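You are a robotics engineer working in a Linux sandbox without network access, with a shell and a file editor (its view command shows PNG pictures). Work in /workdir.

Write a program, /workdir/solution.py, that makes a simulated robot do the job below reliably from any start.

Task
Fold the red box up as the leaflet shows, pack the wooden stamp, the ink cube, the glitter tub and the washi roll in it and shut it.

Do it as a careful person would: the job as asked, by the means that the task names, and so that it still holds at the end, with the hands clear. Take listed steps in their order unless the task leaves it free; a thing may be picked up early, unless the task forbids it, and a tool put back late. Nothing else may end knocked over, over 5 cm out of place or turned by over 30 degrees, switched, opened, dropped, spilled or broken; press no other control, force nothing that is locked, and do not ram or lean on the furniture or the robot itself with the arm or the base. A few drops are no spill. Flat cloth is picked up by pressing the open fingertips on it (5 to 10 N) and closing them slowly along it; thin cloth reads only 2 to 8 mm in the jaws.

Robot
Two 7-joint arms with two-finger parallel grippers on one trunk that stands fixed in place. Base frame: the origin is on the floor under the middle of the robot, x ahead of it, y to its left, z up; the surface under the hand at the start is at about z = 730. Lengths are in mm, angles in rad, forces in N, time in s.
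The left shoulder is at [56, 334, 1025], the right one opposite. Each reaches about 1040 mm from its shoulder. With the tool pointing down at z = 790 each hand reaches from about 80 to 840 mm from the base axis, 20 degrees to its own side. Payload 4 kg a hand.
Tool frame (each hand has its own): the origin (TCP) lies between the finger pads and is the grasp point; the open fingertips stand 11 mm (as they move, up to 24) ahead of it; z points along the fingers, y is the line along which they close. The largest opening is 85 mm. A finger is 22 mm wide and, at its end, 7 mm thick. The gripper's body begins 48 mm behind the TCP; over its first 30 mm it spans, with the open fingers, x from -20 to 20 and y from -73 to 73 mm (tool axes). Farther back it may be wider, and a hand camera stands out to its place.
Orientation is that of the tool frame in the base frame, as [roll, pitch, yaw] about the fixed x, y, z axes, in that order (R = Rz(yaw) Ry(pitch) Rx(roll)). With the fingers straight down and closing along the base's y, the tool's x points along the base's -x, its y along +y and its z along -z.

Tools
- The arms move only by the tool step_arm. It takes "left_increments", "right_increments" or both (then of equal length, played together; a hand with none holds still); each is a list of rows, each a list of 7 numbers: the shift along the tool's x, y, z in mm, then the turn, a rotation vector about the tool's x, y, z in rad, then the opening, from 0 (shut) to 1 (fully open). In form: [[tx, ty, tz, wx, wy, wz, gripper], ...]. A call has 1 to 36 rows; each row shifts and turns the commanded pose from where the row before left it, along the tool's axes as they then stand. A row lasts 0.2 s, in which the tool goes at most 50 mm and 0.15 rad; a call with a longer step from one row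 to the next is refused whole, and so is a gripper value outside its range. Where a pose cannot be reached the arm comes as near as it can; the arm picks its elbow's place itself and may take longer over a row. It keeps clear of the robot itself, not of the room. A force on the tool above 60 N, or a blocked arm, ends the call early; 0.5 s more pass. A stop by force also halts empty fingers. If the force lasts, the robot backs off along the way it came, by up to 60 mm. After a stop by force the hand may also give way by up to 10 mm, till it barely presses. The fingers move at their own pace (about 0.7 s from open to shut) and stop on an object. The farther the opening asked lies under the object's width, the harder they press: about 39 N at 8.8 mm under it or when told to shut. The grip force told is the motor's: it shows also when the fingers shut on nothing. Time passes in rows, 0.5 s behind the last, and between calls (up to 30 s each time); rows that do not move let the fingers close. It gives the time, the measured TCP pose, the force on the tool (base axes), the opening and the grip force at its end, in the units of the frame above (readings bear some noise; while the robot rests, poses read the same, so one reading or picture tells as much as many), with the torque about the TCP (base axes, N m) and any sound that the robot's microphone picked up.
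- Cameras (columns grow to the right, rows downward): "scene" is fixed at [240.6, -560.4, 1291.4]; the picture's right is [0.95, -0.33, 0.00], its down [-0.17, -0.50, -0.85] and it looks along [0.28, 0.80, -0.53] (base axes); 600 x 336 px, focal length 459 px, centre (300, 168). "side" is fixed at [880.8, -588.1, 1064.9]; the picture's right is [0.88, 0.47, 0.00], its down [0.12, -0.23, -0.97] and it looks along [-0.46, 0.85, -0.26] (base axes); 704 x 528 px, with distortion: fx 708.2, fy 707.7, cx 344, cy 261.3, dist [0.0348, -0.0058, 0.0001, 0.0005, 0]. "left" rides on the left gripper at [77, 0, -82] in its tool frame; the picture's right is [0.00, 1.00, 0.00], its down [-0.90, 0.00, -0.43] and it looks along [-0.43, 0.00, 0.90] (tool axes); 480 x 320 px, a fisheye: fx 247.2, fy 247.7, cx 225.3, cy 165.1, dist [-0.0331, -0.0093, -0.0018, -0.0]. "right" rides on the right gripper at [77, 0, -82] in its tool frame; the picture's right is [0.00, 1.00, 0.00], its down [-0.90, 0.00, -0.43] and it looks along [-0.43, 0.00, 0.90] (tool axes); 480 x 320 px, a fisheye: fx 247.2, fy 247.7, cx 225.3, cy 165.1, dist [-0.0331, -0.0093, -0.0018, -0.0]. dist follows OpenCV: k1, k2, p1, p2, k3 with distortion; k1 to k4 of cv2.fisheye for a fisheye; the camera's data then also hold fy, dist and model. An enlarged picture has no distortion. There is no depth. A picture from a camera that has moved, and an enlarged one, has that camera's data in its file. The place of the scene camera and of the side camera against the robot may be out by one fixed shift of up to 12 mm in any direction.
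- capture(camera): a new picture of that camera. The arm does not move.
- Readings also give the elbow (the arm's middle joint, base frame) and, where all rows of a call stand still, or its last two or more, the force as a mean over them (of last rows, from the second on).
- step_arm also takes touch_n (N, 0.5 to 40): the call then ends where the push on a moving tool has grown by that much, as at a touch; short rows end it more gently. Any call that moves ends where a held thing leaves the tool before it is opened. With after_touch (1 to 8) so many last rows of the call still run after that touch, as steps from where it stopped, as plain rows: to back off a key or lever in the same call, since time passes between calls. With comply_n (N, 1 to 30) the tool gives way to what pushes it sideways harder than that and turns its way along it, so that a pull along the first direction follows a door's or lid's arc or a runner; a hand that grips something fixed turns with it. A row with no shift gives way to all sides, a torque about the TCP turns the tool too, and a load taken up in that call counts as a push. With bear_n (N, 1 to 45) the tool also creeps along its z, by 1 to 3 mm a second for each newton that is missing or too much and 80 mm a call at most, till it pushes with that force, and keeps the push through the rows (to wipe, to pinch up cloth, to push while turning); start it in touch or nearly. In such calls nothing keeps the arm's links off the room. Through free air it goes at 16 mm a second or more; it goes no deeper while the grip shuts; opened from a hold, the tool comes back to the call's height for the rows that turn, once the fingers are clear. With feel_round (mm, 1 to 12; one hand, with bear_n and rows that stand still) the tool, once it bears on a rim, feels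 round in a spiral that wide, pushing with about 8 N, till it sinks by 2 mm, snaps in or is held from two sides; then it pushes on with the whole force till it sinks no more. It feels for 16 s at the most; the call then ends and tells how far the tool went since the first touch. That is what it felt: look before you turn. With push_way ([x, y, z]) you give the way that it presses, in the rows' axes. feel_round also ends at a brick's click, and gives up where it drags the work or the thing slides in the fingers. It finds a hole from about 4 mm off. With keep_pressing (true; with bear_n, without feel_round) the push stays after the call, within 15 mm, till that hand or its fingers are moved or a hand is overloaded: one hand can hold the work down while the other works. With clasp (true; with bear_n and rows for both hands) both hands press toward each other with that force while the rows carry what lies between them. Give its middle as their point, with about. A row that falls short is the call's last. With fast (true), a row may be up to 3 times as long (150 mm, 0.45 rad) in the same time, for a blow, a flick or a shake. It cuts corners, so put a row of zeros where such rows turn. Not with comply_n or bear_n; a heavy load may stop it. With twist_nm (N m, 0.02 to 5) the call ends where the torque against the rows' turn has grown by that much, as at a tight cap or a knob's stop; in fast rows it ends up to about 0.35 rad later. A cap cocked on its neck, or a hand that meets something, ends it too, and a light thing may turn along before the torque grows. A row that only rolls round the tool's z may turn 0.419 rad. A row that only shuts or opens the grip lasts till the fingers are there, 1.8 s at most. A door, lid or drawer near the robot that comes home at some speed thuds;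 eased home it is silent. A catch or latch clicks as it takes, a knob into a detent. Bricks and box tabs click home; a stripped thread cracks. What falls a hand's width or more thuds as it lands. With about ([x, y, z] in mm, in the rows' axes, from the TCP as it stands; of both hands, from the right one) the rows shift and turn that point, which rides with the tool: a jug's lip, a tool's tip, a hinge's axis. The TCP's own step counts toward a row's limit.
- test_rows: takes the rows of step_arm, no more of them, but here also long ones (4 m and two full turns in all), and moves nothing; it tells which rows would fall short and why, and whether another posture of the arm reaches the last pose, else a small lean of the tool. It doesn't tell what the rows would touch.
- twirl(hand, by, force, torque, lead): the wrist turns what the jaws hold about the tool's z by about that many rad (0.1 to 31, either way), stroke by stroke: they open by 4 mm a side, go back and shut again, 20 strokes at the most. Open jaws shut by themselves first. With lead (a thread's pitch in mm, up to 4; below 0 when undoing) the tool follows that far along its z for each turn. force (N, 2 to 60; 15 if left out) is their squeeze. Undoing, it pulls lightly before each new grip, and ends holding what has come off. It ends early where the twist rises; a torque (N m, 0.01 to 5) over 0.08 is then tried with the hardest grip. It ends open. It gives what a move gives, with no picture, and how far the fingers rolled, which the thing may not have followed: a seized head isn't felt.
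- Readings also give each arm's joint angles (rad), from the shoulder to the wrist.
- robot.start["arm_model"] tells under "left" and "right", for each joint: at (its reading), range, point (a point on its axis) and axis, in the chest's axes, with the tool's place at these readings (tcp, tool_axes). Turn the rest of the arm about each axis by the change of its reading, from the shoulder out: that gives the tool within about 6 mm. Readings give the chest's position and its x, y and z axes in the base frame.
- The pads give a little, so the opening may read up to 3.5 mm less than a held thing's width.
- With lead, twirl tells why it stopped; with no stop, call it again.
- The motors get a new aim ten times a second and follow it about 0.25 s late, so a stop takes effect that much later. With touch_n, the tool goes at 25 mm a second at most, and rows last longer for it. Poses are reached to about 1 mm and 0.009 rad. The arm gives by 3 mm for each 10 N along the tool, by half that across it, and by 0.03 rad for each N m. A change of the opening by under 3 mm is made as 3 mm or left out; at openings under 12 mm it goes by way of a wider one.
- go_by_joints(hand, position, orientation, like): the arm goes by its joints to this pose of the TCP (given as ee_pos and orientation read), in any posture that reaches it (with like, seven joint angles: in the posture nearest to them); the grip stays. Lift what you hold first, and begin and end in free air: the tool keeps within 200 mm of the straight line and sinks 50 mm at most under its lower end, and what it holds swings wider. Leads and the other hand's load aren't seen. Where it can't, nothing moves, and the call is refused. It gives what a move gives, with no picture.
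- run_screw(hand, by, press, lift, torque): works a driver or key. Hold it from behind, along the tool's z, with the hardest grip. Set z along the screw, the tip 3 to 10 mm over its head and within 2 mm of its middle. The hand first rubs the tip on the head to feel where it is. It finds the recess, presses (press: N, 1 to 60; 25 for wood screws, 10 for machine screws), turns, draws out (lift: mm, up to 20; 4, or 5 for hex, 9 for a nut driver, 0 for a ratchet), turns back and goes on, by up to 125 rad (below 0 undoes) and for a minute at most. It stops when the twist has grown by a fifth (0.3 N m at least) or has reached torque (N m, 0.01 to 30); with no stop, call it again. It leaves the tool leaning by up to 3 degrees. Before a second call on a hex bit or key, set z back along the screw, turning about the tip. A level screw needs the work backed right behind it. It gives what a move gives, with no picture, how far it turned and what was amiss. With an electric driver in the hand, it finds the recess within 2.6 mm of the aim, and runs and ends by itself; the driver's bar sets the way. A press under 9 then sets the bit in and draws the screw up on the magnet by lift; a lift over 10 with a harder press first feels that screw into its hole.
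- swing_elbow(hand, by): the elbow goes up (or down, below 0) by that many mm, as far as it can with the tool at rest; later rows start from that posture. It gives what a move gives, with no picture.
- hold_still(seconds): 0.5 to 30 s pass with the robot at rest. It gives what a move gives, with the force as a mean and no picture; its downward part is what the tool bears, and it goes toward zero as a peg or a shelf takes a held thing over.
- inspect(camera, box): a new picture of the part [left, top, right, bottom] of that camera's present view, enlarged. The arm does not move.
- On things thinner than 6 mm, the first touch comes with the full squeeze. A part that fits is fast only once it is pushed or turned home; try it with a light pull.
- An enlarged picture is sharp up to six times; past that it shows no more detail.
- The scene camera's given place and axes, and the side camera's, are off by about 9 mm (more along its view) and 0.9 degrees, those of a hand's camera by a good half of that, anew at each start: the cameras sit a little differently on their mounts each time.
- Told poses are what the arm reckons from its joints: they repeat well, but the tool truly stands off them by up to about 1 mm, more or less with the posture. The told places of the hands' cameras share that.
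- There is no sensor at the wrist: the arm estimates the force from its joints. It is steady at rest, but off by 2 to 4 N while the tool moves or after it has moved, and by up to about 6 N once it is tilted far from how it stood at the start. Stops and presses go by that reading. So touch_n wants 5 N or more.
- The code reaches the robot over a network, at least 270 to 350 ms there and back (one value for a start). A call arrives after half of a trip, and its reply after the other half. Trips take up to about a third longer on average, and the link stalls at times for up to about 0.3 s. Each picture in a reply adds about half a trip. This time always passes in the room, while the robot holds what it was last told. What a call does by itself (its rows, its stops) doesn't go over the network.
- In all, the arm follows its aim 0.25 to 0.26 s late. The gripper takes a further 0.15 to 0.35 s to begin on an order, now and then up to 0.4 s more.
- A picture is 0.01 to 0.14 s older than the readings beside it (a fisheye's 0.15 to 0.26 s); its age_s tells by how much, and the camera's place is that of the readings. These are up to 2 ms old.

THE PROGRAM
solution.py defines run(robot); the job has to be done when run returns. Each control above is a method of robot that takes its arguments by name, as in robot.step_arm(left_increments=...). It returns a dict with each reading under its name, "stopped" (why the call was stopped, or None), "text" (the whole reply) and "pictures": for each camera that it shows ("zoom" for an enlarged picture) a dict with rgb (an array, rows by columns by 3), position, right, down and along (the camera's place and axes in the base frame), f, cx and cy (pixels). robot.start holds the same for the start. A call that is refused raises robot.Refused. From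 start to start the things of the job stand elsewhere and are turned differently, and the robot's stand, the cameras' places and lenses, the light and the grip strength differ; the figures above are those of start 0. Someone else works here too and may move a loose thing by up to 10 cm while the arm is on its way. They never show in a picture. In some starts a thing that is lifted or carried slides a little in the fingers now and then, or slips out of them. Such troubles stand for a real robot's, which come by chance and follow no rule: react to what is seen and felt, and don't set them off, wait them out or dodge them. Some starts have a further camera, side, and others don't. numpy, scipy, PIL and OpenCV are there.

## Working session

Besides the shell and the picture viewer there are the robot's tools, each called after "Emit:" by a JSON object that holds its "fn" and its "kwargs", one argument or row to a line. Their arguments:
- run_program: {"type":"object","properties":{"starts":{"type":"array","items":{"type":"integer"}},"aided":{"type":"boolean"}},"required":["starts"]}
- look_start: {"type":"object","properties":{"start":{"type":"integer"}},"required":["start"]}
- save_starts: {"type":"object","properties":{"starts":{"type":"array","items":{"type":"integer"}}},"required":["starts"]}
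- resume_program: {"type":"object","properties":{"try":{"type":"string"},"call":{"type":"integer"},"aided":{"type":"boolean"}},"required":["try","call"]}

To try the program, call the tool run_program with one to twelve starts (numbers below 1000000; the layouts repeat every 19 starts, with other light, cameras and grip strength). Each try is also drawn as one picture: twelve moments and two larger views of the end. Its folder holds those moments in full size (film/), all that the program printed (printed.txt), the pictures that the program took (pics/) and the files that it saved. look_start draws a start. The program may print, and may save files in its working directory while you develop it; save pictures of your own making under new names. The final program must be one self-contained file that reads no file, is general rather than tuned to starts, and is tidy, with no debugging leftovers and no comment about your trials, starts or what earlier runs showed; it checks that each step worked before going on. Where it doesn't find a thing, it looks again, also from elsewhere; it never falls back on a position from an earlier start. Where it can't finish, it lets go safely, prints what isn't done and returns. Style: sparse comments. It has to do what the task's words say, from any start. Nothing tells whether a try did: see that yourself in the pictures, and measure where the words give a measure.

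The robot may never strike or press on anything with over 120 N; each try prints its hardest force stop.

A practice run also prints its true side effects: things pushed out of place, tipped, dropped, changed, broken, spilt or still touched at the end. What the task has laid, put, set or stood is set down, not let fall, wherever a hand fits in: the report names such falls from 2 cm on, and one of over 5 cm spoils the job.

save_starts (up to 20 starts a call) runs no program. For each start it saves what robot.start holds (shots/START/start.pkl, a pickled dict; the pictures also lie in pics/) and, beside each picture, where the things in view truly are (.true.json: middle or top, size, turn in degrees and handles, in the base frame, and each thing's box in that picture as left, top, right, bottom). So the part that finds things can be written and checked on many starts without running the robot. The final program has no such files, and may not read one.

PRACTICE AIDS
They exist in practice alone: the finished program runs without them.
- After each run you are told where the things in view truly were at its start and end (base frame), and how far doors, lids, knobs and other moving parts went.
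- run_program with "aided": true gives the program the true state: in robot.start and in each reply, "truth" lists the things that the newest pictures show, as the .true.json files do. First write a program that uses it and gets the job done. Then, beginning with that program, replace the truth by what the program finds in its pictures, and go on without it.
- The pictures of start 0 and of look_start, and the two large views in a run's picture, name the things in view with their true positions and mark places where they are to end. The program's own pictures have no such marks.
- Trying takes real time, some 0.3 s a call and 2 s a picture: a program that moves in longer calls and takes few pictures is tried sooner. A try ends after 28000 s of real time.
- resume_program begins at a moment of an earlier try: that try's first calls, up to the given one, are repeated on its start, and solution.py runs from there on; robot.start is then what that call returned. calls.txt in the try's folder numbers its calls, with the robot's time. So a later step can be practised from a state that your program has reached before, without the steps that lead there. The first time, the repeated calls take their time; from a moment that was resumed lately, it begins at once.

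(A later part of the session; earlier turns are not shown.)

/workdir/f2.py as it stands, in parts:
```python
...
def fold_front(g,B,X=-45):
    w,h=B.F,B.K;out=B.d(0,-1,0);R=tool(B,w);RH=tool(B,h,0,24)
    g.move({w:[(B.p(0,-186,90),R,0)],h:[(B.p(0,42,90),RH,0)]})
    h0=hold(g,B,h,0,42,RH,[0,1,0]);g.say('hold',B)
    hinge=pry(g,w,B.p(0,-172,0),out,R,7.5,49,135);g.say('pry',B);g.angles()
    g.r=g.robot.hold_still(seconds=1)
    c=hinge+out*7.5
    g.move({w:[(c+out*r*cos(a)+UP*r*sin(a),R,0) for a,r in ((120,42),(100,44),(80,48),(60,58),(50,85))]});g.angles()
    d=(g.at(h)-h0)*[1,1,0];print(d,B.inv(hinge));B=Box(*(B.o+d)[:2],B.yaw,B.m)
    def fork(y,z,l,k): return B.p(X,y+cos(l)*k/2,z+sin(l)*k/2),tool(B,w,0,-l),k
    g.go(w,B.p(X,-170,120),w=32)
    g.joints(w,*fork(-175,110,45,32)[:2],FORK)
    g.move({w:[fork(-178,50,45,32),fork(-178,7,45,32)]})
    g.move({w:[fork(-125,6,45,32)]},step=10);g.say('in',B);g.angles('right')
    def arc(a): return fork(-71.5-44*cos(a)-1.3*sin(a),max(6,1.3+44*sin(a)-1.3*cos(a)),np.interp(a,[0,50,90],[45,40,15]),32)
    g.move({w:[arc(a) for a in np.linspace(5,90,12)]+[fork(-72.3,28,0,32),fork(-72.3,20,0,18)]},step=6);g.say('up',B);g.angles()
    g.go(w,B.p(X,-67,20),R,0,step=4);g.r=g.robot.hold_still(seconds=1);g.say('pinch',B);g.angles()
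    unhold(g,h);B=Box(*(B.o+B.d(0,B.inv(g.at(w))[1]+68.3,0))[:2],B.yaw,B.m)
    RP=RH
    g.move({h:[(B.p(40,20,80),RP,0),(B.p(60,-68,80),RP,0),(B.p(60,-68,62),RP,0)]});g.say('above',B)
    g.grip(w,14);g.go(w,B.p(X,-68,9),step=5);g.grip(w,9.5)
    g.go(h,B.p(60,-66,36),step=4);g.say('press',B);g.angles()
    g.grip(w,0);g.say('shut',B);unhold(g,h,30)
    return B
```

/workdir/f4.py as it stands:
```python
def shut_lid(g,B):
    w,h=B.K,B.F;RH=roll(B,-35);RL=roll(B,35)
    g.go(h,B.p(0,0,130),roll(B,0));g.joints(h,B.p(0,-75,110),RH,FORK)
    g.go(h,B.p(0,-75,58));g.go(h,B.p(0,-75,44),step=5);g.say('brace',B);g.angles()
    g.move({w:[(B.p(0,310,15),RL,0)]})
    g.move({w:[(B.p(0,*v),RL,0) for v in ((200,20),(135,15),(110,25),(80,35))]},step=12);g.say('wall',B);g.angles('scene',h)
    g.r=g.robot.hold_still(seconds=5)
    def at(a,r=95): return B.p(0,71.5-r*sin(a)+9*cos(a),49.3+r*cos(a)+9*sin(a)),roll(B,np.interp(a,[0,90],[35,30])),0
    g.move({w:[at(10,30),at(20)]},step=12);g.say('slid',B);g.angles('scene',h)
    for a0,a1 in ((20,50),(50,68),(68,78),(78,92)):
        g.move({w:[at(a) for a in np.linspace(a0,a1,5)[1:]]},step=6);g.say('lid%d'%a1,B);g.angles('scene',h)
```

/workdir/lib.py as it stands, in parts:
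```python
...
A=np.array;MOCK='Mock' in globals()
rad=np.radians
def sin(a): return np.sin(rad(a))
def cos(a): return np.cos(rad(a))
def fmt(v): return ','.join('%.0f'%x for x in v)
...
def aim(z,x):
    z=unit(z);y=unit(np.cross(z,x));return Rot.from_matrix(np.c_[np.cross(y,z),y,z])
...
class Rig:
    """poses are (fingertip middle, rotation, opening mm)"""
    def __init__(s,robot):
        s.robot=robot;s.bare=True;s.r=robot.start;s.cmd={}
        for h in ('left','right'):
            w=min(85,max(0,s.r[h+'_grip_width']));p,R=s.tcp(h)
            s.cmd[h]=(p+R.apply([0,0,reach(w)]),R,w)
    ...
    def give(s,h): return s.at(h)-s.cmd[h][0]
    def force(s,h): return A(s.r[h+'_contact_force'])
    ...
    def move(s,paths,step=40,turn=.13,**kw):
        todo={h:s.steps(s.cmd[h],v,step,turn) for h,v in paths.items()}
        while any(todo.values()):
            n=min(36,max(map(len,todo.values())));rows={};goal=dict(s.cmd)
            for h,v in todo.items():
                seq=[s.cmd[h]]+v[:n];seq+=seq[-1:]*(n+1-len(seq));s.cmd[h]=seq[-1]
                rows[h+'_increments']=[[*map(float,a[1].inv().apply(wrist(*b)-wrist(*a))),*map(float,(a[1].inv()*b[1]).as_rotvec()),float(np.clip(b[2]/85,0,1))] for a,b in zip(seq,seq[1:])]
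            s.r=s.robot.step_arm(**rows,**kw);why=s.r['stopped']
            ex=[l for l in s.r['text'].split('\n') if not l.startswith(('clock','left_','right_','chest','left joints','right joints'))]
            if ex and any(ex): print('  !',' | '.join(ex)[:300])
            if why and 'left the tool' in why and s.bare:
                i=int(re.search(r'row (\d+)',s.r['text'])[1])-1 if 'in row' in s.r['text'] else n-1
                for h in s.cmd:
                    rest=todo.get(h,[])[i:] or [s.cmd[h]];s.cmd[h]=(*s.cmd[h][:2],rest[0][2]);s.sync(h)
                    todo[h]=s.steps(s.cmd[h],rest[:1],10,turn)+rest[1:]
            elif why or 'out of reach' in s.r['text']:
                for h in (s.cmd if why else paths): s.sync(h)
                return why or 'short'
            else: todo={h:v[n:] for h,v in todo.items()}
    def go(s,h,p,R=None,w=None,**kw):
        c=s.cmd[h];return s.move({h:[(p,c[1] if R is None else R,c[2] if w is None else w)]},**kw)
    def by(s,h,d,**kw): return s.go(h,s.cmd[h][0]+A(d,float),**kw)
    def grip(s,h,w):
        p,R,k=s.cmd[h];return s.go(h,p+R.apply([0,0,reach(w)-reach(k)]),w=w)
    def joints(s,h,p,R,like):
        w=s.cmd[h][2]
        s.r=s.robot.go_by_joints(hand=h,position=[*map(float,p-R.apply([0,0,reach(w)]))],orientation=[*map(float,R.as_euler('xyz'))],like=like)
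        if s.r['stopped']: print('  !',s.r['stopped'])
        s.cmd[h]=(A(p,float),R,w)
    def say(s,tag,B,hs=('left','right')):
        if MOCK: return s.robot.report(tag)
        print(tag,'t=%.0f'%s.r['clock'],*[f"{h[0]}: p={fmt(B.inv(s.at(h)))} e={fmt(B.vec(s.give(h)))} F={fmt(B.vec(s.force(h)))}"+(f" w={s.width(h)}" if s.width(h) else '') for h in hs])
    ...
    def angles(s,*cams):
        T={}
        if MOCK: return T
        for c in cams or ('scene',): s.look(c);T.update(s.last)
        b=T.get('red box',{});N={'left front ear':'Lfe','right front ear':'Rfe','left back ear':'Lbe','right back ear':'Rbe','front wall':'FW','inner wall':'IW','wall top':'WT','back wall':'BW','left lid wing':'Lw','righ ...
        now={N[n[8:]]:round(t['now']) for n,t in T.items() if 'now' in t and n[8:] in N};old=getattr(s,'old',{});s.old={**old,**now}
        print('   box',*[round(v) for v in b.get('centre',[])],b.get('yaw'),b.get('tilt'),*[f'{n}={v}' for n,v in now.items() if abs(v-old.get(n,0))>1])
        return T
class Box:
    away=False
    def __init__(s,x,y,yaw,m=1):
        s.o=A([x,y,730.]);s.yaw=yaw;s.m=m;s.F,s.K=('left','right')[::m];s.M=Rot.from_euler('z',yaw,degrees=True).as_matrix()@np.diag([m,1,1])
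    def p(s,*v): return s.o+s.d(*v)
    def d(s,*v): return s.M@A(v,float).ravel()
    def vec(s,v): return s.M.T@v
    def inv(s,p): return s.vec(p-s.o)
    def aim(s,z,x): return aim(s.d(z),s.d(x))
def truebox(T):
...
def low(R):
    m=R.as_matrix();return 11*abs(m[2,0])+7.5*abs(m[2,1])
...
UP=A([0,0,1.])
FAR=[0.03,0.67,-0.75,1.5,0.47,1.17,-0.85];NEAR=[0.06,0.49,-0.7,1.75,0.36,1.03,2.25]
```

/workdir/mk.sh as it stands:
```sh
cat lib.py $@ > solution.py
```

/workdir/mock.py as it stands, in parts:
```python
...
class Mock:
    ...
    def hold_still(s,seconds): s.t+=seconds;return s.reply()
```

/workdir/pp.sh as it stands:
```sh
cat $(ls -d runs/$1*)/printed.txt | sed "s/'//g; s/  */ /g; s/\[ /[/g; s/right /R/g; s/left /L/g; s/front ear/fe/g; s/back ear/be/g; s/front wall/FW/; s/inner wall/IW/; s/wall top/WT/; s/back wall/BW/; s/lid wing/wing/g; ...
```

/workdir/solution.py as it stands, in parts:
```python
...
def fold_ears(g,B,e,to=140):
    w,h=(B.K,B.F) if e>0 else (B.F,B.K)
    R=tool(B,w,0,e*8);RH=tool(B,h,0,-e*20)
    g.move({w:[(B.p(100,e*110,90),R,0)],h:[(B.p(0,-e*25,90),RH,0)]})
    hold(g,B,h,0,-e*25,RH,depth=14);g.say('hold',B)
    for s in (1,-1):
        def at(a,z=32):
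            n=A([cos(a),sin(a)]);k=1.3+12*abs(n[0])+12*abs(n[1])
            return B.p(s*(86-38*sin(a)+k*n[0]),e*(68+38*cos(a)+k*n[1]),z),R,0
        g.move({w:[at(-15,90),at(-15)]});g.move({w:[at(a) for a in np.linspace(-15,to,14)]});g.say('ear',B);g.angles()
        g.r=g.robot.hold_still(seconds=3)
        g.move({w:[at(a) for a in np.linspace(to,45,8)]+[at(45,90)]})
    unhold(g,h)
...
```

View /workdir/runs/027_start2/film.png

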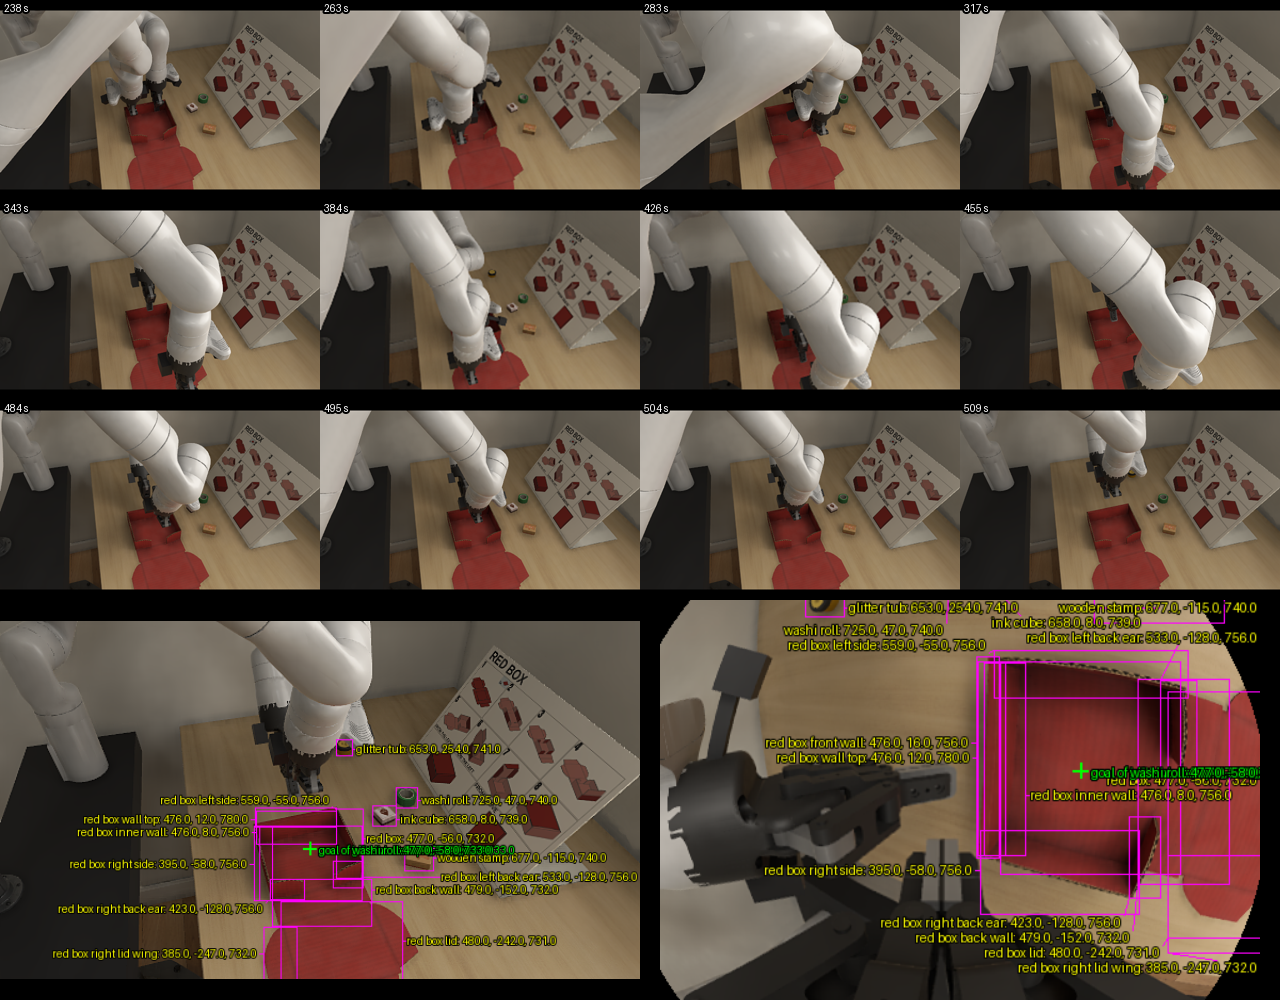

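```bash
cd /workdir && cat > f1.py <<'EOF'
def tool(B,h,x=0,y=0):
    """hand leaning by x, y degrees toward the box's axes, camera on its own side"""
    return B.aim([-np.tan(rad(x)),-np.tan(rad(y)),-1],[-1 if h==B.F or B.away else 1,0,0])
def locate(g,B,*cams):
    if MOCK: return B
    T=g.angles(*cams)
    if 'red box' not in T: T.update(g.angles('left','right'))
    C=truebox(T);B.set(C.o[0],C.o[1],C.yaw);return B
def hold(g,B,h,x,y,R,push=(0,0,0),depth=19):
    z=2.6+low(R)
    g.move({h:[(B.p(x,y,z+6),R,0)]});g.go(h,B.p(x,y,z-depth)-B.d(push)*3,step=7)
    return g.at(h)
def unhold(g,h,up=60):
    p=g.at(h);_,R,w=g.cmd[h]
    g.move({h:[(p+UP*4,R,w),(p+UP*15,R,w)]},step=10);g.by(h,UP*up)
def drag(g,B,C):
    S={B.F:(0,-50),B.K:(0,180)}
    g.move({h:[(B.p(*v,60),g.cmd[h][1],0),(B.p(*v,8),g.cmd[h][1],0)] for h,v in S.items()})
    g.move({h:[(B.p(*v,-2),g.cmd[h][1],0)] for h,v in S.items()},step=5)
    Bs=[Box(*(B.o+(C.o-B.o)*t)[:2],B.yaw+(C.yaw-B.yaw)*t,B.m) for t in np.linspace(0,1,8)[1:]]
    g.move({h:[(b.p(*v,-2),g.cmd[h][1],0) for b in Bs] for h,v in S.items()});g.say('drag',C)
    g.move({h:[(C.p(*v,8),g.cmd[h][1],0),(C.p(*v,90),g.cmd[h][1],0)] for h,v in S.items()})
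def pry(g,B,w,edge,out,R,half,length,to):
    """friction lift; returns the hinge point as felt"""
    c=out*half+UP*low(R)
    for pre in (7,8,6,9):
        g.move({w:[(edge+c+out*9+UP*60,R,0),(edge+c+out*9+UP*5,R,0)]})
        g.move({w:[(edge+c+out*9-UP,R,0),(edge+c-out*(pre+2)-UP,R,0)]},step=5)
        for _ in range(0 if MOCK else 3):
            e=g.give(w)@out;print('   pre %.1f'%e,fmt(B.vec(g.force(w))),'at %.1f z %.1f'%((g.at(w)-edge-c)@out,g.at(w)[2]-730))
            if e>pre-.7: break
            g.by(w,-out*max(2,(pre-e)*1.4),step=4)
        hinge=edge+out*((0 if MOCK else (g.at(w)-edge-c)@out)-length)
        r=length-pre-1
        def arc(a0,a1): g.move({w:[(hinge+c+out*r*cos(a)+UP*(r*sin(a)+np.interp(a,[0,15,90],[-1,1,2])),R,0) for a in np.linspace(a0,a1,int((a1-a0)/6)+1)]})
        arc(0,30);e=g.give(w)@out;print('   at30 %.1f'%e,fmt(B.vec(g.force(w))))
        if e>2 or MOCK: arc(30,to);return hinge
        g.by(w,UP*40);locate(g,B)
    raise RuntimeError('pry')
def crease(g,B,w,edge,out,R,length,to,wait=10,cam='scene',lifted=False,R2=None):
    half,wide=(11,11) if abs(R.apply([1,0,0])@out)>.7 else (7.5,13)
    k=length/48;R2=R2 or R
    if lifted: c=edge+out*(half-length);g.go(w,c+out*(length+16)+UP*70,R2)
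    else:
        c=pry(g,B,w,edge,out,R,half,length,85)+out*half;g.say('pry',B);g.angles(cam)
        g.move({w:[(c+k*(out*r*cos(a)+UP*r*sin(a)),R,0) for a,r in ((70,42),(55,43),(40,46),(30,58))]})
    def at(a): return c+(out*(wide-half+length*cos(a))+UP*max(3,length*sin(a)-10) if a<90 else out*(length-10)*cos(a)+UP*(1.3+(length-10)*sin(a))),R2,0
    g.move({w:[(c+out*(length+14)+UP*8*k,R2,0)]+[at(a) for a in np.linspace(25,to,14)]});g.say('over',B);g.angles(cam)
    g.r=g.robot.hold_still(seconds=wait)
    g.move({w:[at(a) for a in np.linspace(to,55,9)]+[(c+out*35+UP*90,R2,0)]})
def fold_side(g,B,s,to=146):
    w,h=(B.K,B.F) if s>0 else (B.F,B.K);R=tool(B,w);RH=tool(B,h,-s*12)
    g.move({w:[(B.p(s*148,0,90),R,0)],h:[(B.p(-s*38,0,90),RH,0)]})
    hold(g,B,h,-s*38,0,RH,[-s,0,0])
    crease(g,B,w,B.p(s*129.5,0,0),B.d(s,0,0),R,48,to);unhold(g,h)
def fold_ears(g,B,e,to):
    w,h=(B.K,B.F) if e>0 else (B.F,B.K)
    R=tool(B,w,0,e*12);RH=tool(B,h,0,-e*20)
    g.move({w:[(B.p(100,e*110,90),R,0)],h:[(B.p(0,-e*28,90),RH,0)]})
    hold(g,B,h,0,-e*28,RH,depth=14);locate(g,B)
    for s in (1,-1):
        def at(a,z=32):
            n=A([cos(a),sin(a)]);k=1.3+12*abs(n[0])+12*abs(n[1])
            return B.p(s*(86-38*sin(a)+k*n[0]),e*(68+38*cos(a)+k*n[1]),z),R,0
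        g.move({w:[at(-15,90),at(-15)]});g.move({w:[at(a) for a in np.linspace(-15,to,15)]});g.angles()
        g.r=g.robot.hold_still(seconds=10)
        g.move({w:[at(a) for a in np.linspace(to,45,8)]+[at(45,90)]})
    unhold(g,h)
EOF
python3 - <<'EOF'
s=open('lib.py').read()
s=s.replace("""    def __init__(s,x,y,yaw,m=1):
        s.o=A([x,y,730.]);s.yaw=yaw;s.m=m;s.F,s.K=('left','right')[::m];s.M=Rot.from_euler('z',yaw,degrees=True).as_matrix()@np.diag([m,1,1])""","""    def __init__(s,x,y,yaw,m=1):
        s.m=m;s.F,s.K=('left','right')[::m];s.set(x,y,yaw)
    def set(s,x,y,yaw): s.o=A([x,y,730.]);s.yaw=yaw;s.M=Rot.from_euler('z',yaw,degrees=True).as_matrix()@np.diag([s.m,1,1])""")
open('lib.py','w').write(s)
s=open('f2.py').read()
s=s.replace("pry(g,w,","pry(g,B,w,").replace("g.grip(w,0);g.say('shut',B);unhold(g,h,30)\n    return B","g.grip(w,8);g.say('shut',B);unhold(g,h,30);g.by(h,B.d(0,150,40))\n    g.grip(w,35);g.by(w,UP*140);g.grip(w,0)")
s=s.replace("d=(g.at(h)-h0)*[1,1,0];print(d,B.inv(hinge));B=Box(*(B.o+d)[:2],B.yaw,B.m)","locate(g,B)").replace(";g.say('hold',B)","").replace("h0=","")
open('f2.py','w').write(s)
EOF
cat > f3.py <<'EOF'
LID=[0.6,0.6,0.7,1.75,-0.7,1.0,0.2]
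def roll(B,a,cam=-1): return B.aim([0,-sin(a),-cos(a)],[cam,0,0])
def raise_back(g,B,X=0):
    w,h=B.K,B.F;out=B.d(0,1,0)
    g.go(w,B.p(0,230,150));Box.away=True;R=tool(B,w);RL=roll(B,32);RH=roll(B,-12)
    g.joints(w,B.p(X,305,150),R,LID);g.joints(h,B.p(0,5,150),RH,FAR);locate(g,B,h)
    hold(g,B,h,0,5,RH);g.say('hold',B);locate(g,B,h)
    hinge=pry(g,B,w,B.p(X,291,0),out,R,7.5,38,65);g.say('pry',B);g.angles()
    g.move({w:[(hinge+out*(7.5+r*cos(a))+UP*r*sin(a),R,0) for a,r in ((50,34),(35,40),(25,58))]});g.angles()
    g.go(w,B.p(X,310,8),RL)
    g.move({w:[(B.p(X,*v),RL,0) for v in ((280,6),(250,20),(200,30))]},step=12);g.say('up',B);g.angles(h)
    for v in ((150,25),(110,25),(80,35)):
        g.go(w,B.p(X,*v),step=12);g.say('slide',B,[w]);g.angles(h)
    g.r=g.robot.hold_still(seconds=1)
    g.go(w,B.p(X,150,15),step=12);g.go(w,B.p(X,290,15));g.go(w,B.p(X,320,120),R);g.angles('scene',h)
    unhold(g,h,70);locate(g,B,'scene',h)
def tip_back(g,B):
    h=B.F;RH=roll(B,-30)
    g.move({h:[(B.p(0,66+99*cos(a),6+99*sin(a)),RH,0) for a in np.linspace(85,5,10)]},step=8);g.say('tipped',B,[h]);g.angles('scene',h)
    hold(g,B,h,0,165,RH,depth=22);g.say('hold',B,[h]);g.angles('scene',h)
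def locate_lid(g,B):
    if MOCK: return
    T=g.angles(B.K,B.F);y=T['red box']['yaw'];C=Box(0,0,y);o=A(T['red box lid']['centre'])-C.d(0,186.3,0);B.set(o[0],o[1],y)
def fold_lid(g,B):
    w,h=B.K,B.F;R=tool(B,w)
    for e,o,to in (((114.5,215),(1,0),157),((-114.5,215),(-1,0),157),((0,291),(0,1),170)):
        g.move({w:[(B.p(B.inv(g.at(w))[0],270,110),R,0),(B.p(e[0]+18*o[0],270,110),R,0)]});locate_lid(g,B)
        crease(g,B,w,B.p(*e,0),B.d(*o,0),R,38,to,cam=h,lifted=o[1],R2=tool(B,w,0,12*o[1]));g.angles(h)
    g.go(w,B.p(0,330,120))
def tip_forward(g,B):
    h=B.F;RH=g.cmd[h][1];unhold(g,h,0)
    g.move({h:[(B.p(0,66+99*cos(a),6+99*sin(a)),RH,0) for a in np.linspace(10,85,10)]},step=8);locate(g,B,'scene',h)
EOF
sed -i 's/g.go(h,B.p(0,0,130),roll(B,0));g.joints(h,B.p(0,-75,110),RH,FORK)/g.go(h,B.p(0,0,150),roll(B,0));g.joints(h,B.p(0,-75,150),RH,FORK);locate(g,B,"scene",h)/' f4.py
cat > e.py <<'EOF'
def run(robot):
    g=Rig(robot)
    B=Box(473,32,177) if MOCK else truebox({t['name']:t for t in robot.start['truth']})
    g.joints('left',A([500,110,920.]),aim([0,0,-1],[1,0,0]),FAR)
    g.joints('right',A([400,-110,920.]),aim([0,0,-1],[-1,0,0]),NEAR)
    drag(g,B,Box(455,-45,180));B=Box(460,-35,180);locate(g,B)
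    g.move({'left':[(B.p(-60,-60,120),g.cmd['left'][1],0)],'right':[(B.p(148,100,120),g.cmd['right'][1],0)]})
    fold_side(g,B,1);locate(g,B)
    fold_side(g,B,-1);locate(g,B)
    g.move({'left':[(B.p(-60,-100,120),g.cmd['left'][1],0)],'right':[(B.p(100,110,120),g.cmd['right'][1],0)]})
    fold_ears(g,B,1,156);locate(g,B)
    fold_ears(g,B,-1,150);locate(g,B)
    fold_front(g,B);locate(g,B)
    raise_back(g,B)
    tip_back(g,B)
    fold_lid(g,B)
    tip_forward(g,B)
    shut_lid(g,B);w,h='left','right'
    g.go(h,B.p(0,-35,44),step=5);g.say('press',B);g.angles('scene',w)
    g.by(h,UP*30,step=5);g.say('lift',B);g.angles('scene',w)
    g.by(h,UP*100);g.angles('scene',w);g.by(w,UP*50);g.angles('scene',w)
EOF
cat > t.py <<'EOF'
from mock import *
for f in ('lib','f1','f2','f3','f4','e'): exec(open(f+'.py').read())
run(Mock())
EOF
python3 t.py | cut -c1-125; sh mk.sh f1.py f2.py f3.py f4.py e.py
```

```text
  [drag] hand (90, 'llink3', 'rlink3') arms 138 y -434..422 xmax 604 zlow 43 lim 0.21 |q6| 0.55 q4 1.35 err 0.0 ([0.35, 0.93,
   at30 -0.0 0,0,0
  [pry] hand (51, 'lblock', 'rblock') arms 81 y -434..320 xmax 628 zlow 26 lim 0.38 |q6| 0.49 q4 1.04 err 0.0 ([0.35, 1.17, -
  [over] hand (13, 'rblock', 'lblock') arms 51 y -288..258 xmax 625 zlow 26 lim 0.48 |q6| 0.51 q4 1.12 err 0.0 ([0.35, 1.17, 
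   at30 -0.0 0,0,0
  [pry] hand (13, 'rblock', 'lblock') arms 51 y -305..267 xmax 711 zlow 26 lim 0.56 |q6| 0.42 q4 0.84 err 0.0 ([0.37, 1.05, -
  [over] hand (13, 'lblock', 'rblock') arms 72 y -221..260 xmax 716 zlow 26 lim 0.58 |q6| 0.42 q4 0.87 err 0.0 ([0.38, 1.02, 
   at30 0.0 0,0,0
  [pry] hand (13, 'lblock', 'rblock') arms 72 y -474..412 xmax 689 zlow 14 lim 0.26 |q6| 0.27 q4 0.94 err 0.0 ([0.21, 0.83, -
  [in] hand (67, 'llink3', 'rlink3') arms 203 y -444..417 xmax 607 zlow 14 lim 0.58 |q6| 0.28 q4 1.61 err 0.0 ([0.16, 0.93, 0
  [up] hand (12, 'llink3', 'rlink3') arms 153 y -444..358 xmax 607 zlow 14 lim 0.58 |q6| 0.28 q4 1.51 err 0.0 ([0.97, 0.92, 0
  [pinch] hand (22, 'llink3', 'rlink3') arms 162 y -444..111 xmax 607 zlow 14 lim 0.58 |q6| 0.28 q4 1.54 err 0.0 ([0.97, 0.92
  [above] hand (14, 'rbody', 'lblock') arms 57 y -465..111 xmax 607 zlow 18 lim 0.51 |q6| 0.29 q4 1.54 err 0.0 ([0.97, 0.92, 
  [press] hand (14, 'rbody', 'lblock') arms 58 y -358..111 xmax 607 zlow 54 lim 0.56 |q6| 0.25 q4 1.54 err 0.0 ([0.96, 0.94, 
  [shut] hand (15, 'lblock', 'rbody') arms 66 y -347..109 xmax 607 zlow 54 lim 0.56 |q6| 0.25 q4 1.54 err 0.0 ([0.96, 0.94, 0
  [hold] hand (15, 'lblock', 'rbody') arms 57 y -609..339 xmax 607 zlow 22 lim 0.21 |q6| 0.26 q4 1.42 err 0.0 ([0.29, 0.97, -
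   at30 -0.0 0,0,0
  [pry] hand (164, 'llink3', 'rlink3') arms 244 y -404..292 xmax 562 zlow 22 lim 0.50 |q6| 0.56 q4 1.65 err 0.0 ([0.29, 0.97,
  [up] hand (143, 'llink3', 'rfinger') arms 251 y -571..292 xmax 562 zlow 22 lim 0.51 |q6| 0.56 q4 1.65 err 0.0 ([0.29, 0.97,
  [slide] hand (95, 'llink3', 'rlink2') arms 296 y -451..292 xmax 562 zlow 22 lim 0.51 |q6| 0.56 q4 1.65 err 0.0 ([0.29, 0.97
  [slide] hand (56, 'llink3', 'rlink2') arms 258 y -402..292 xmax 562 zlow 22 lim 0.50 |q6| 0.56 q4 1.65 err 0.0 ([0.29, 0.97
  [slide] hand (29, 'llink3', 'rlink2') arms 229 y -362..292 xmax 562 zlow 22 lim 0.50 |q6| 0.56 q4 1.65 err 0.0 ([0.29, 0.97
  [tipped] hand (38, 'llink3', 'rlink2') arms 239 y -551..363 xmax 562 zlow 22 lim 0.50 |q6| 0.39 q4 1.49 err 0.0 ([0.36, 1.0
  [hold] hand (109, 'llink3', 'rlink3') arms 264 y -417..262 xmax 562 zlow 7 lim 0.59 |q6| 0.34 q4 1.49 err 0.0 ([0.37, 1.12,
   at30 0.0 0,0,0
  [pry] hand (25, 'llink3', 'rcam') arms 160 y -392..254 xmax 562 zlow 7 lim 0.11 |q6| 0.19 q4 1.49 err 0.0 ([0.37, 1.12, -0.
  [over] hand (18, 'rbody', 'llink3') arms 145 y -312..254 xmax 562 zlow 7 lim 0.10 |q6| 0.21 q4 1.49 err 0.0 ([0.37, 1.12, -
   at30 -0.0 0,0,0
  [pry] hand (18, 'rbody', 'llink3') arms 145 y -367..254 xmax 696 zlow 7 lim 0.19 |q6| 0.34 q4 1.47 err 0.0 ([0.37, 1.12, -0
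  [over] hand (18, 'rbody', 'llink3') arms 143 y -312..254 xmax 701 zlow 7 lim 0.74 |q6| 0.34 q4 1.49 err 0.0 ([0.37, 1.12, -
  [over] hand (11, 'rlink3', 'llink3') arms 143 y -469..254 xmax 684 zlow 7 lim 0.50 |q6| 0.34 q4 1.49 err 0.0 ([0.37, 1.12, 
  [brace] hand (11, 'rlink3', 'llink3') arms 217 y -484..363 xmax 562 zlow 7 lim 0.50 |q6| 0.34 q4 1.35 err 0.0 ([0.38, 0.75,
  [wall] hand (134, 'lfinger', 'rfinger') arms 425 y -586..283 xmax 562 zlow 33 lim 0.50 |q6| 0.76 q4 1.86 err 0.0 ([0.38, 0.
  [slid] hand (104, 'llink3', 'rfinger') arms 403 y -354..283 xmax 562 zlow 62 lim 0.51 |q6| 0.76 q4 1.95 err 0.0 ([0.38, 0.7
  [lid50] hand (62, 'llink3', 'rfinger') arms 357 y -325..283 xmax 562 zlow 62 lim 0.54 |q6| 0.76 q4 1.93 err 0.0 ([0.38, 0.7
  [lid68] hand (49, 'llink1', 'rfinger') arms 334 y -298..283 xmax 562 zlow 62 lim 0.54 |q6| 0.72 q4 1.93 err 0.0 ([0.38, 0.7
  [lid78] hand (39, 'llink3', 'rlink2') arms 324 y -283..283 xmax 562 zlow 62 lim 0.54 |q6| 0.69 q4 1.92 err 0.0 ([0.38, 0.75
  [lid92] hand (28, 'llink3', 'rlink3') arms 317 y -276..283 xmax 562 zlow 62 lim 0.54 |q6| 0.64 q4 1.92 err 0.0 ([0.38, 0.75
  [press] hand (15, 'llink3', 'rlink3') arms 306 y -269..283 xmax 562 zlow 62 lim 0.54 |q6| 0.62 q4 1.91 err 0.0 ([0.38, 0.75
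  [lift] hand (16, 'llink3', 'rlink3') arms 306 y -266..283 xmax 562 zlow 62 lim 0.54 |q6| 0.63 q4 1.90 err 0.0 ([0.38, 0.75,
```

Emit:
{"fn": "run_program", "kwargs": {
  "starts": [2],
  "aided": true
}}

```text
start 2: the program ran to its end; ended at 494 s after 235 calls; force stops 0; side effects: none; picture: runs/028_start2/film.png
truly, at the start (base frame, mm): red box middle [473.0, 32.0, 732.0], turned 177.0 degrees; wooden stamp middle [677.0, -115.0, 740.0], turned 57.0 degrees; red box inside top [473.0, 30.0, 733.0], turned 177.0 degrees; ink cube middle [658.0, 8.0, 739.0], turned -166.0 degrees; glitter tub middle [653.0, 254.0, 741.0], turned 74.0 degrees; washi roll middle [725.0, 47.0, 740.0], turned 58.0 degrees; red box left lid wing middle [558.0, -162.0, 731.0], turned to 0.0 degrees (shut 90.0, open 0.0); red box lid middle [463.0, -154.0, 731.0], turned to 0.1 degrees (shut 90.0, open 0.0); red box lid flap middle [459.0, -240.0, 731.0], turned to -0.0 degrees (shut 90.0, open 0.0); red box back wall middle [468.0, -64.0, 732.0], turned to -0.1 degrees (shut 90.0, open 0.0); red box left back ear middle [573.0, -69.0, 732.0], turned to -0.0 degrees (shut 90.0, open 0.0); red box right lid wing middle [368.0, -153.0, 731.0], turned to 0.0 degrees (shut 90.0, open 0.0); red box inner wall middle [480.0, 182.0, 732.0], turned to 0.0 degrees (shut 90.0, open 0.0); red box wall top middle [479.0, 155.0, 732.0], turned to 0.0 degrees (shut 90.0, open 0.0); red box front wall middle [477.0, 127.0, 732.0], turned to -0.0 degrees (shut 90.0, open 0.0); red box right back ear middle [363.0, -58.0, 732.0], turned to -0.0 degrees (shut 90.0, open 0.0)
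truly, at the end (base frame, mm): red box middle [453.0, 270.0, 732.0], turned -174.0 degrees; wooden stamp middle [677.0, -115.0, 740.0], turned 57.0 degrees; red box inside top [453.0, 268.0, 733.0], turned -174.0 degrees; ink cube middle [658.0, 8.0, 739.0], turned -166.0 degrees; glitter tub middle [653.0, 254.0, 741.0], turned 74.0 degrees; washi roll middle [725.0, 47.0, 740.0], turned 58.0 degrees; red box right back ear middle [400.0, 198.0, 760.0], turned to 93.5 degrees (shut 90.0, open 0.0); red box back wall middle [462.0, 174.0, 732.0], turned to -0.6 degrees (shut 90.0, open 0.0); red box left back ear middle [552.0, 184.0, 754.0], turned to -0.0 degrees (shut 90.0, open 0.0); red box right side middle [368.0, 261.0, 756.0], turned to 79.6 degrees (shut 90.0, open 0.0); red box lid middle [471.0, 84.0, 735.0], turned to 3.2 degrees (shut 90.0, open 0.0); red box left side middle [542.0, 279.0, 754.0], turned to 70.2 degrees (shut 90.0, open 0.0); red box right lid wing middle [395.0, 75.0, 753.0], turned to 90.7 degrees (shut 90.0, open 0.0); red box left lid wing middle [548.0, 90.0, 753.0], turned to 91.1 degrees (shut 90.0, open 0.0); red box lid flap middle [477.0, 23.0, 757.0], turned to 101.3 degrees (shut 90.0, open 0.0); red box right front ear middle [387.0, 341.0, 760.0], turned to 72.7 degrees (shut 90.0, open 0.0)
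truly, parts that move: red box left lid wing turns from 90 (shut) to 0 (open) degrees: 0 at the start, 0 to 152.7 on the way, 91.1 at the end; red box lid turns from 90 (shut) to 0 (open) degrees: 0.1 at the start, -0.2 to 17.5 on the way, 3.2 at the end; red box lid flap turns from 90 (shut) to 0 (open) degrees: -0 at the start, -0 to 168.9 on the way, 101.3 at the end; red box back wall turns from 90 (shut) to 0 (open) degrees: -0.1 at the start, -1.6 to 0.3 on the way, -0.6 at the end; red box left back ear turns from 90 (shut) to 0 (open) degrees: -0 at the start, -12 to -0 on the way, -0 at the end; red box right lid wing turns from 90 (shut) to 0 (open) degrees: 0 at the start, 0 to 152 on the way, 90.7 at the end; red box inner wall turns from 90 (shut) to 0 (open) degrees: 0 at the start, 0 to 126 on the way, 70.2 at the end; red box wall top turns from 90 (shut) to 0 (open) degrees: 0 at the start, -0.1 to 20 on the way, 19.3 at the end
350 l: p=-6,167,5 e=-6,2,21 F=2,-6,35 r: p=89,217,41 e=-1,2,9 F=6,6,19
   box 469 99 732 -174.0 0 Rw=82
  ! stops so far: 1
  ! stops so far: 1
over t=357 l: p=-6,168,5 e=-6,2,21 F=2,-6,35 r: p=59,214,16 e=-2,-1,4 F=0,0,5
   box 469 99 732 -174.0 0 Rw=152
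  ! stops so far: 1
   box 469 99 732 -174.0 0 Rw=91
  ! stops so far: 1
   box 469 99 732 -174.0 0
  ! stops so far: 1
  ! stops so far: 1
   pre 9.9 -17,-2,-1 at 0.9 z 3.9
  ! stops so far: 1
   at30 7.5 -12,1,-0
  ! stops so far: 1
pry t=384 l: p=-0,166,5 e=-5,3,21 F=3,-5,35 r: p=-93,214,35 e=-2,-1,3 F=-5,-1,2
   box 470 98 732 -174.0 0 Lw=83
  ! stops so far: 1
  ! stops so far: 1
over t=390 l: p=-0,166,5 e=-5,3,21 F=3,-5,35 r: p=-63,214,16 e=-1,-1,4 F=-3,-1,4
   box 470 98 732 -174.0 0 Lw=151
  ! stops so far: 1
   box 470 98 732 -174.0 0 Lw=91
  ! stops so far: 1
   box 470 98 732 -174.0 0
  ! stops so far: 1
  ! stops so far: 1
over t=414 l: p=-1,165,5 e=-5,4,21 F=3,-5,34 r: p=-0,230,8 e=-0,-3,2 F=-1,-3,4
   box 470 98 732 -174.0 0 flap=168
  ! stops so far: 1
   box 470 98 732 -174.0 0 flap=101
  ! stops so far: 1
  ! stops so far: 1
  ! stops so far: 1
  ! stops so far: 1
   box 470 98 732 -174.0 0
  ! stops so far: 1
   box 470 98 732 -174.0 0
  ! stops so far: 1
  ! stops so far: 1
brace t=451 l: p=0,-75,44 e=0,-0,-0 F=0,1,1 r: p=-0,329,121 e=0,-1,1 F=-2,-3,-2
   box 470 98 732 -174.0 0
  ! stops so far: 1
  ! stops so far: 1
wall t=459 l: p=0,-75,44 e=0,-0,-0 F=0,1,1 r: p=0,79,37 e=0,-1,2 F=-1,-2,-0
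   box 453 270 732 -174.0 0
  ! stops so far: 1
slid t=469 l: p=0,-75,44 e=0,-0,-0 F=0,1,1 r: p=-0,46,143 e=-0,-1,2 F=-2,-1,-2
   box 453 270 732 -174.0 0
  ! stops so far: 1
lid50 t=473 l: p=0,-75,44 e=0,-0,-0 F=0,1,1 r: p=1,3,119 e=1,-2,1 F=-2,-2,-1
   box 453 270 732 -174.0 0
  ! stops so far: 1
lid68 t=476 l: p=0,-75,44 e=0,-0,-0 F=0,1,1 r: p=0,-14,94 e=0,-0,1 F=-2,-2,-0
   box 453 270 732 -174.0 0
  ! stops so far: 1
lid78 t=480 l: p=0,-75,44 e=0,-0,-0 F=-0,1,1 r: p=-1,-20,80 e=-1,-0,2 F=-2,-2,-1
   box 453 270 732 -174.0 0
  ! stops so far: 1
lid92 t=482 l: p=0,-75,44 e=0,-0,-0 F=0,1,1 r: p=-0,-24,57 e=-0,-0,2 F=-4,-2,1
   box 453 270 732 -174.0 0
  ! stops so far: 1
press t=485 l: p=0,-75,44 e=0,-0,-0 F=-0,1,1 r: p=-1,-36,46 e=-1,-1,2 F=-3,-1,-0
   box 453 270 732 -174.0 0
  ! stops so far: 1
lift t=489 l: p=0,-75,44 e=0,-0,-0 F=0,1,1 r: p=-0,-35,75 e=-0,0,1 F=-2,-2,-2
   box 453 270 732 -174.0 0
  ! stops so far: 1
   box 453 270 732 -174.0 0
  ! stops so far: 1
   box 453 270 732 -174.0 0
```

```bash
cd /workdir && sed -i 's/^cat \(.*\)printed.txt | /cat \1printed.txt | grep -v "^  ! stops so far: [0-9]*$" | /' pp.sh && sh pp.sh 028 200 | head -62
```

```text
drag t=20 l: p=-3,-52,4 e=-3,-2,6 F=-2,-5,12 r: p=-2,176,3 e=-2,-4,5 F=-3,-6,9
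 box 459 -34 732 179.0 0
 pre 6.4 10,-0,4 at -2.6 z 0.4
 at30 7.6 12,-1,-3
pry t=37 l: p=-42,2,6 e=-7,2,20 F=-0,-3,31 r: p=95,0,42 e=2,0,0 F=4,-1,0
 box 464 -36 731 179.0 0 Rs=82
over t=43 l: p=-42,2,6 e=-7,2,20 F=-0,-3,31 r: p=60,-0,27 e=1,-0,5 F=4,1,9
 box 464 -36 731 179.0 0 Rs=140 Rfe=-10 Rbe=-10
 box 463 -36 732 179.0 0 Rs=84 Rbe=-1 Rfe=-1
 pre 9.7 -16,4,0 at 0.7 z 2.5
 at30 8.4 -13,3,-1
pry t=75 l: p=-99,-1,42 e=-2,-1,0 F=-5,-0,0 r: p=38,-0,5 e=3,-0,19 F=8,6,41
 box 464 -35 731 179.0 0 Ls=85
over t=81 l: p=-68,-1,28 e=-6,-1,6 F=-8,1,6 r: p=37,-1,5 e=2,-1,19 F=8,6,41
 box 464 -34 731 179.0 0 Ls=138 Lbe=-7 Lfe=-7
 box 464 -34 732 179.0 0 Ls=83 Lbe=-1 Lfe=-1
 box 465 -34 731 179.0 0
 box 472 -31 731 -178.0 0 Rbe=158 Rs=72
 box 471 -32 731 -179.0 0 Rbe=94
 box 471 -32 732 -179.0 0
 box 471 -32 731 -179.0 0
 box 471 -32 731 -178.0 0 Rfe=142 Rs=79
 box 468 -36 731 -176.0 0 Lfe=-9 Ls=139 Lbe=-9 Rfe=84
 box 468 -34 732 -175.0 0 Lfe=1 Ls=83 Lbe=-1
 pre 7.2 -2,-11,8 at -1.8 z 1.5
 at30 9.6 -2,-11,1
pry t=216 l: p=0,-101,31 e=0,-1,-0 F=-3,-3,3 r: p=-1,40,3 e=-1,1,17 F=6,5,37
 box 470 -34 731 -175.0 0 IW=126 WT=15
 box 470 -33 731 -175.0 0 IW=70 WT=6
 box 470 -33 731 -175.0 0
in t=233 l: p=-45,-115,18 e=-0,-1,0 F=1,-4,1 w=32.3 r: p=-1,39,3 e=-3,-1,17 F=3,3,35
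 box 471 -32 731 -175.0 0 IW=123 WT=13 FW=2
up t=240 l: p=-45,-63,20 e=-0,-0,0 F=-0,1,1 w=18.0 r: p=-2,42,3 e=-4,2,17 F=3,6,37
 box 474 -35 731 -177.0 0 FW=0 IW=71 WT=20 Ls=70
pinch t=244 l: p=-45,-67,21 e=0,0,1 F=0,1,0 r: p=-2,42,3 e=-4,2,17 F=2,6,37
 box 474 -35 731 -177.0 0
above t=250 l: p=-45,-69,20 e=-0,0,0 F=0,1,0 r: p=61,-68,61 e=1,-0,-1 F=-2,-3,-1
press t=256 l: p=-46,-68,9 e=-1,0,-0 F=-1,1,1 w=9.9 r: p=60,-66,36 e=0,-0,-0 F=-2,-3,-1
 box 474 -35 731 -177.0 0 Rfe=72 Rs=80
shut t=258 l: p=-46,-68,9 e=-1,0,-0 F=-1,1,1 w=7.9 r: p=60,-66,36 e=0,0,-0 F=-2,-3,-1
 box 474 -35 731 -177.0 0
 box 474 -35 731 -177.0 0
hold t=288 l: p=-0,5,4 e=-0,0,19 F=8,-10,36 r: p=1,304,151 e=1,-1,1 F=-2,-2,-1
 box 474 -35 731 -177.0 0
 pre 8.2 -1,13,1 at -0.8 z 0.8
 at30 10.4 -1,16,-1
pry t=296 l: p=0,5,4 e=-1,0,19 F=7,-9,36 r: p=-0,278,34 e=-0,6,5 F=2,11,9
 box 475 -35 731 -177.0 0 flap=58
 box 475 -35 731 -177.0 0 flap=28
up t=304 l: p=-7,-3,4 e=-7,-7,19 F=2,-16,35 r: p=-4,221,34 e=-4,21,4 F=-1,27,7
 box 478 -1 731 -177.0 0 flap=65 lid=17
slide t=307 r: p=-5,175,28 e=-5,25,3 F=-0,31,11
 box 477 45 731 -177.0 0
 ! stops so far: 1 | stopped in row 4 (Rhand): the arm was blocked; the commanded pose is now the measured one
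slide t=310 r: p=-26,160,15 e=0,0,0 F=-2,-2,-1
 box 462 98 732 -173.0 0 BW=-2 flap=38 lid=1
slide t=313 r: p=-1,79,36 e=-1,-1,1 F=-2,-3,-0
 box 465 102 732 -174.0 0 flap=65
 box 466 101 732 -174.0 0 flap=41
 box 466 101 732 -174.0 0
tipped t=332 l: p=-1,165,13 e=-1,0,-1 F=-0,1,2
 box 466 101 732 -174.0 0
```

```bash
cd /workdir && grep -n -E ' (9[0-9]|10[0-9]|11[0-2])\.[0-9] s' runs/028_start2/calls.txt | tr '\n' ';'; python3 - <<'EOF'
s=open('lib.py').read()
s=s.replace("if not l.startswith(('clock',","if not l.startswith(('stops so far','clock',")
open('lib.py','w').write(s)
s=open('f1.py').read()
s=s.replace("def at(a,z=32):","def at(a,z=14):").replace("R=tool(B,w,0,e*12)","R=tool(B,w,0,e*8)")
s=s.replace("g.move({w:[at(-15,90),at(-15)]});g.move({w:[at(a) for a in np.linspace(-15,to,15)]});g.angles()","""g.move({w:[at(-15,90),at(-15)]})
        for a0,a1 in ((-15,25),(25,70),(70,to)): g.move({w:[at(a) for a in np.linspace(a0,a1,7)[1:]]});g.say('ear%d'%a1,B,[w]);g.angles()""")
s=s.replace("+[at(45,90)]})","+[at(45,90)]});locate(g,B)")
open('f1.py','w').write(s)
s=open('f3.py').read()
s=s.replace("g.move({w:[(B.p(X,*v),RL,0) for v in ((280,6),(250,20),(200,30))]},step=12)","g.move({w:[(B.p(X,100+185*cos(a),max(6,185*sin(a))),RL,0) for a in np.linspace(0,55,9)]})").replace("for v in ((150,25),(110,25),(80,35)):","for v in ((150,80),(110,40),(80,32)):")
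open('f3.py','w').write(s)
EOF
```

```text
36:36 92.7 s hold_still;37:37 95.7 s step_arm;38:38 97.6 s step_arm;39:39 99.5 s step_arm;40:40 99.9 s capture;41:41 102.4 s step_arm;42:42 104.6 s step_arm;43:43 106.6 s step_arm;44:44 108.0 s step_arm;45:45 108.3 s capture;46:46 109.9 s step_arm;
```

```bash
cd /workdir && cat > e.py <<'EOF'
def need(g,**kw):
    bad={k:g.old.get(k) for k,v in kw.items() if g.old.get(k,v)<v}
    if bad and not MOCK: raise SystemExit(str(bad))
def run(robot):
    g=Rig(robot);B=Box(464,-34,179)
    try: job(g,B)
    except SystemExit as e: print('gave up',e)
def job(g,B):
    g.move({'left':[(B.p(-60,-100,120),g.cmd['left'][1],0)],'right':[(B.p(100,110,120),g.cmd['right'][1],0)]})
    fold_ears(g,B,1,153);locate(g,B)
    fold_ears(g,B,-1,150);locate(g,B,'scene','left','right');need(g,Rbe=70,Lbe=70,Rfe=70,Lfe=70)
    fold_front(g,B);locate(g,B);need(g,FW=85,WT=85)
    raise_back(g,B);need(g,BW=20)
    tip_back(g,B)
    fold_lid(g,B)
    tip_forward(g,B)
    shut_lid(g,B);w,h='left','right'
    g.go(h,B.p(0,-35,44),step=5);g.say('press',B);g.angles('scene',w)
    g.by(h,UP*30,step=5);g.say('lift',B);g.angles('scene',w)
    g.by(h,UP*100);g.angles('scene',w);g.by(w,UP*50);g.angles('scene',w)
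EOF
sh mk.sh f1.py f2.py f3.py f4.py e.py
```

```text
(no output)
```

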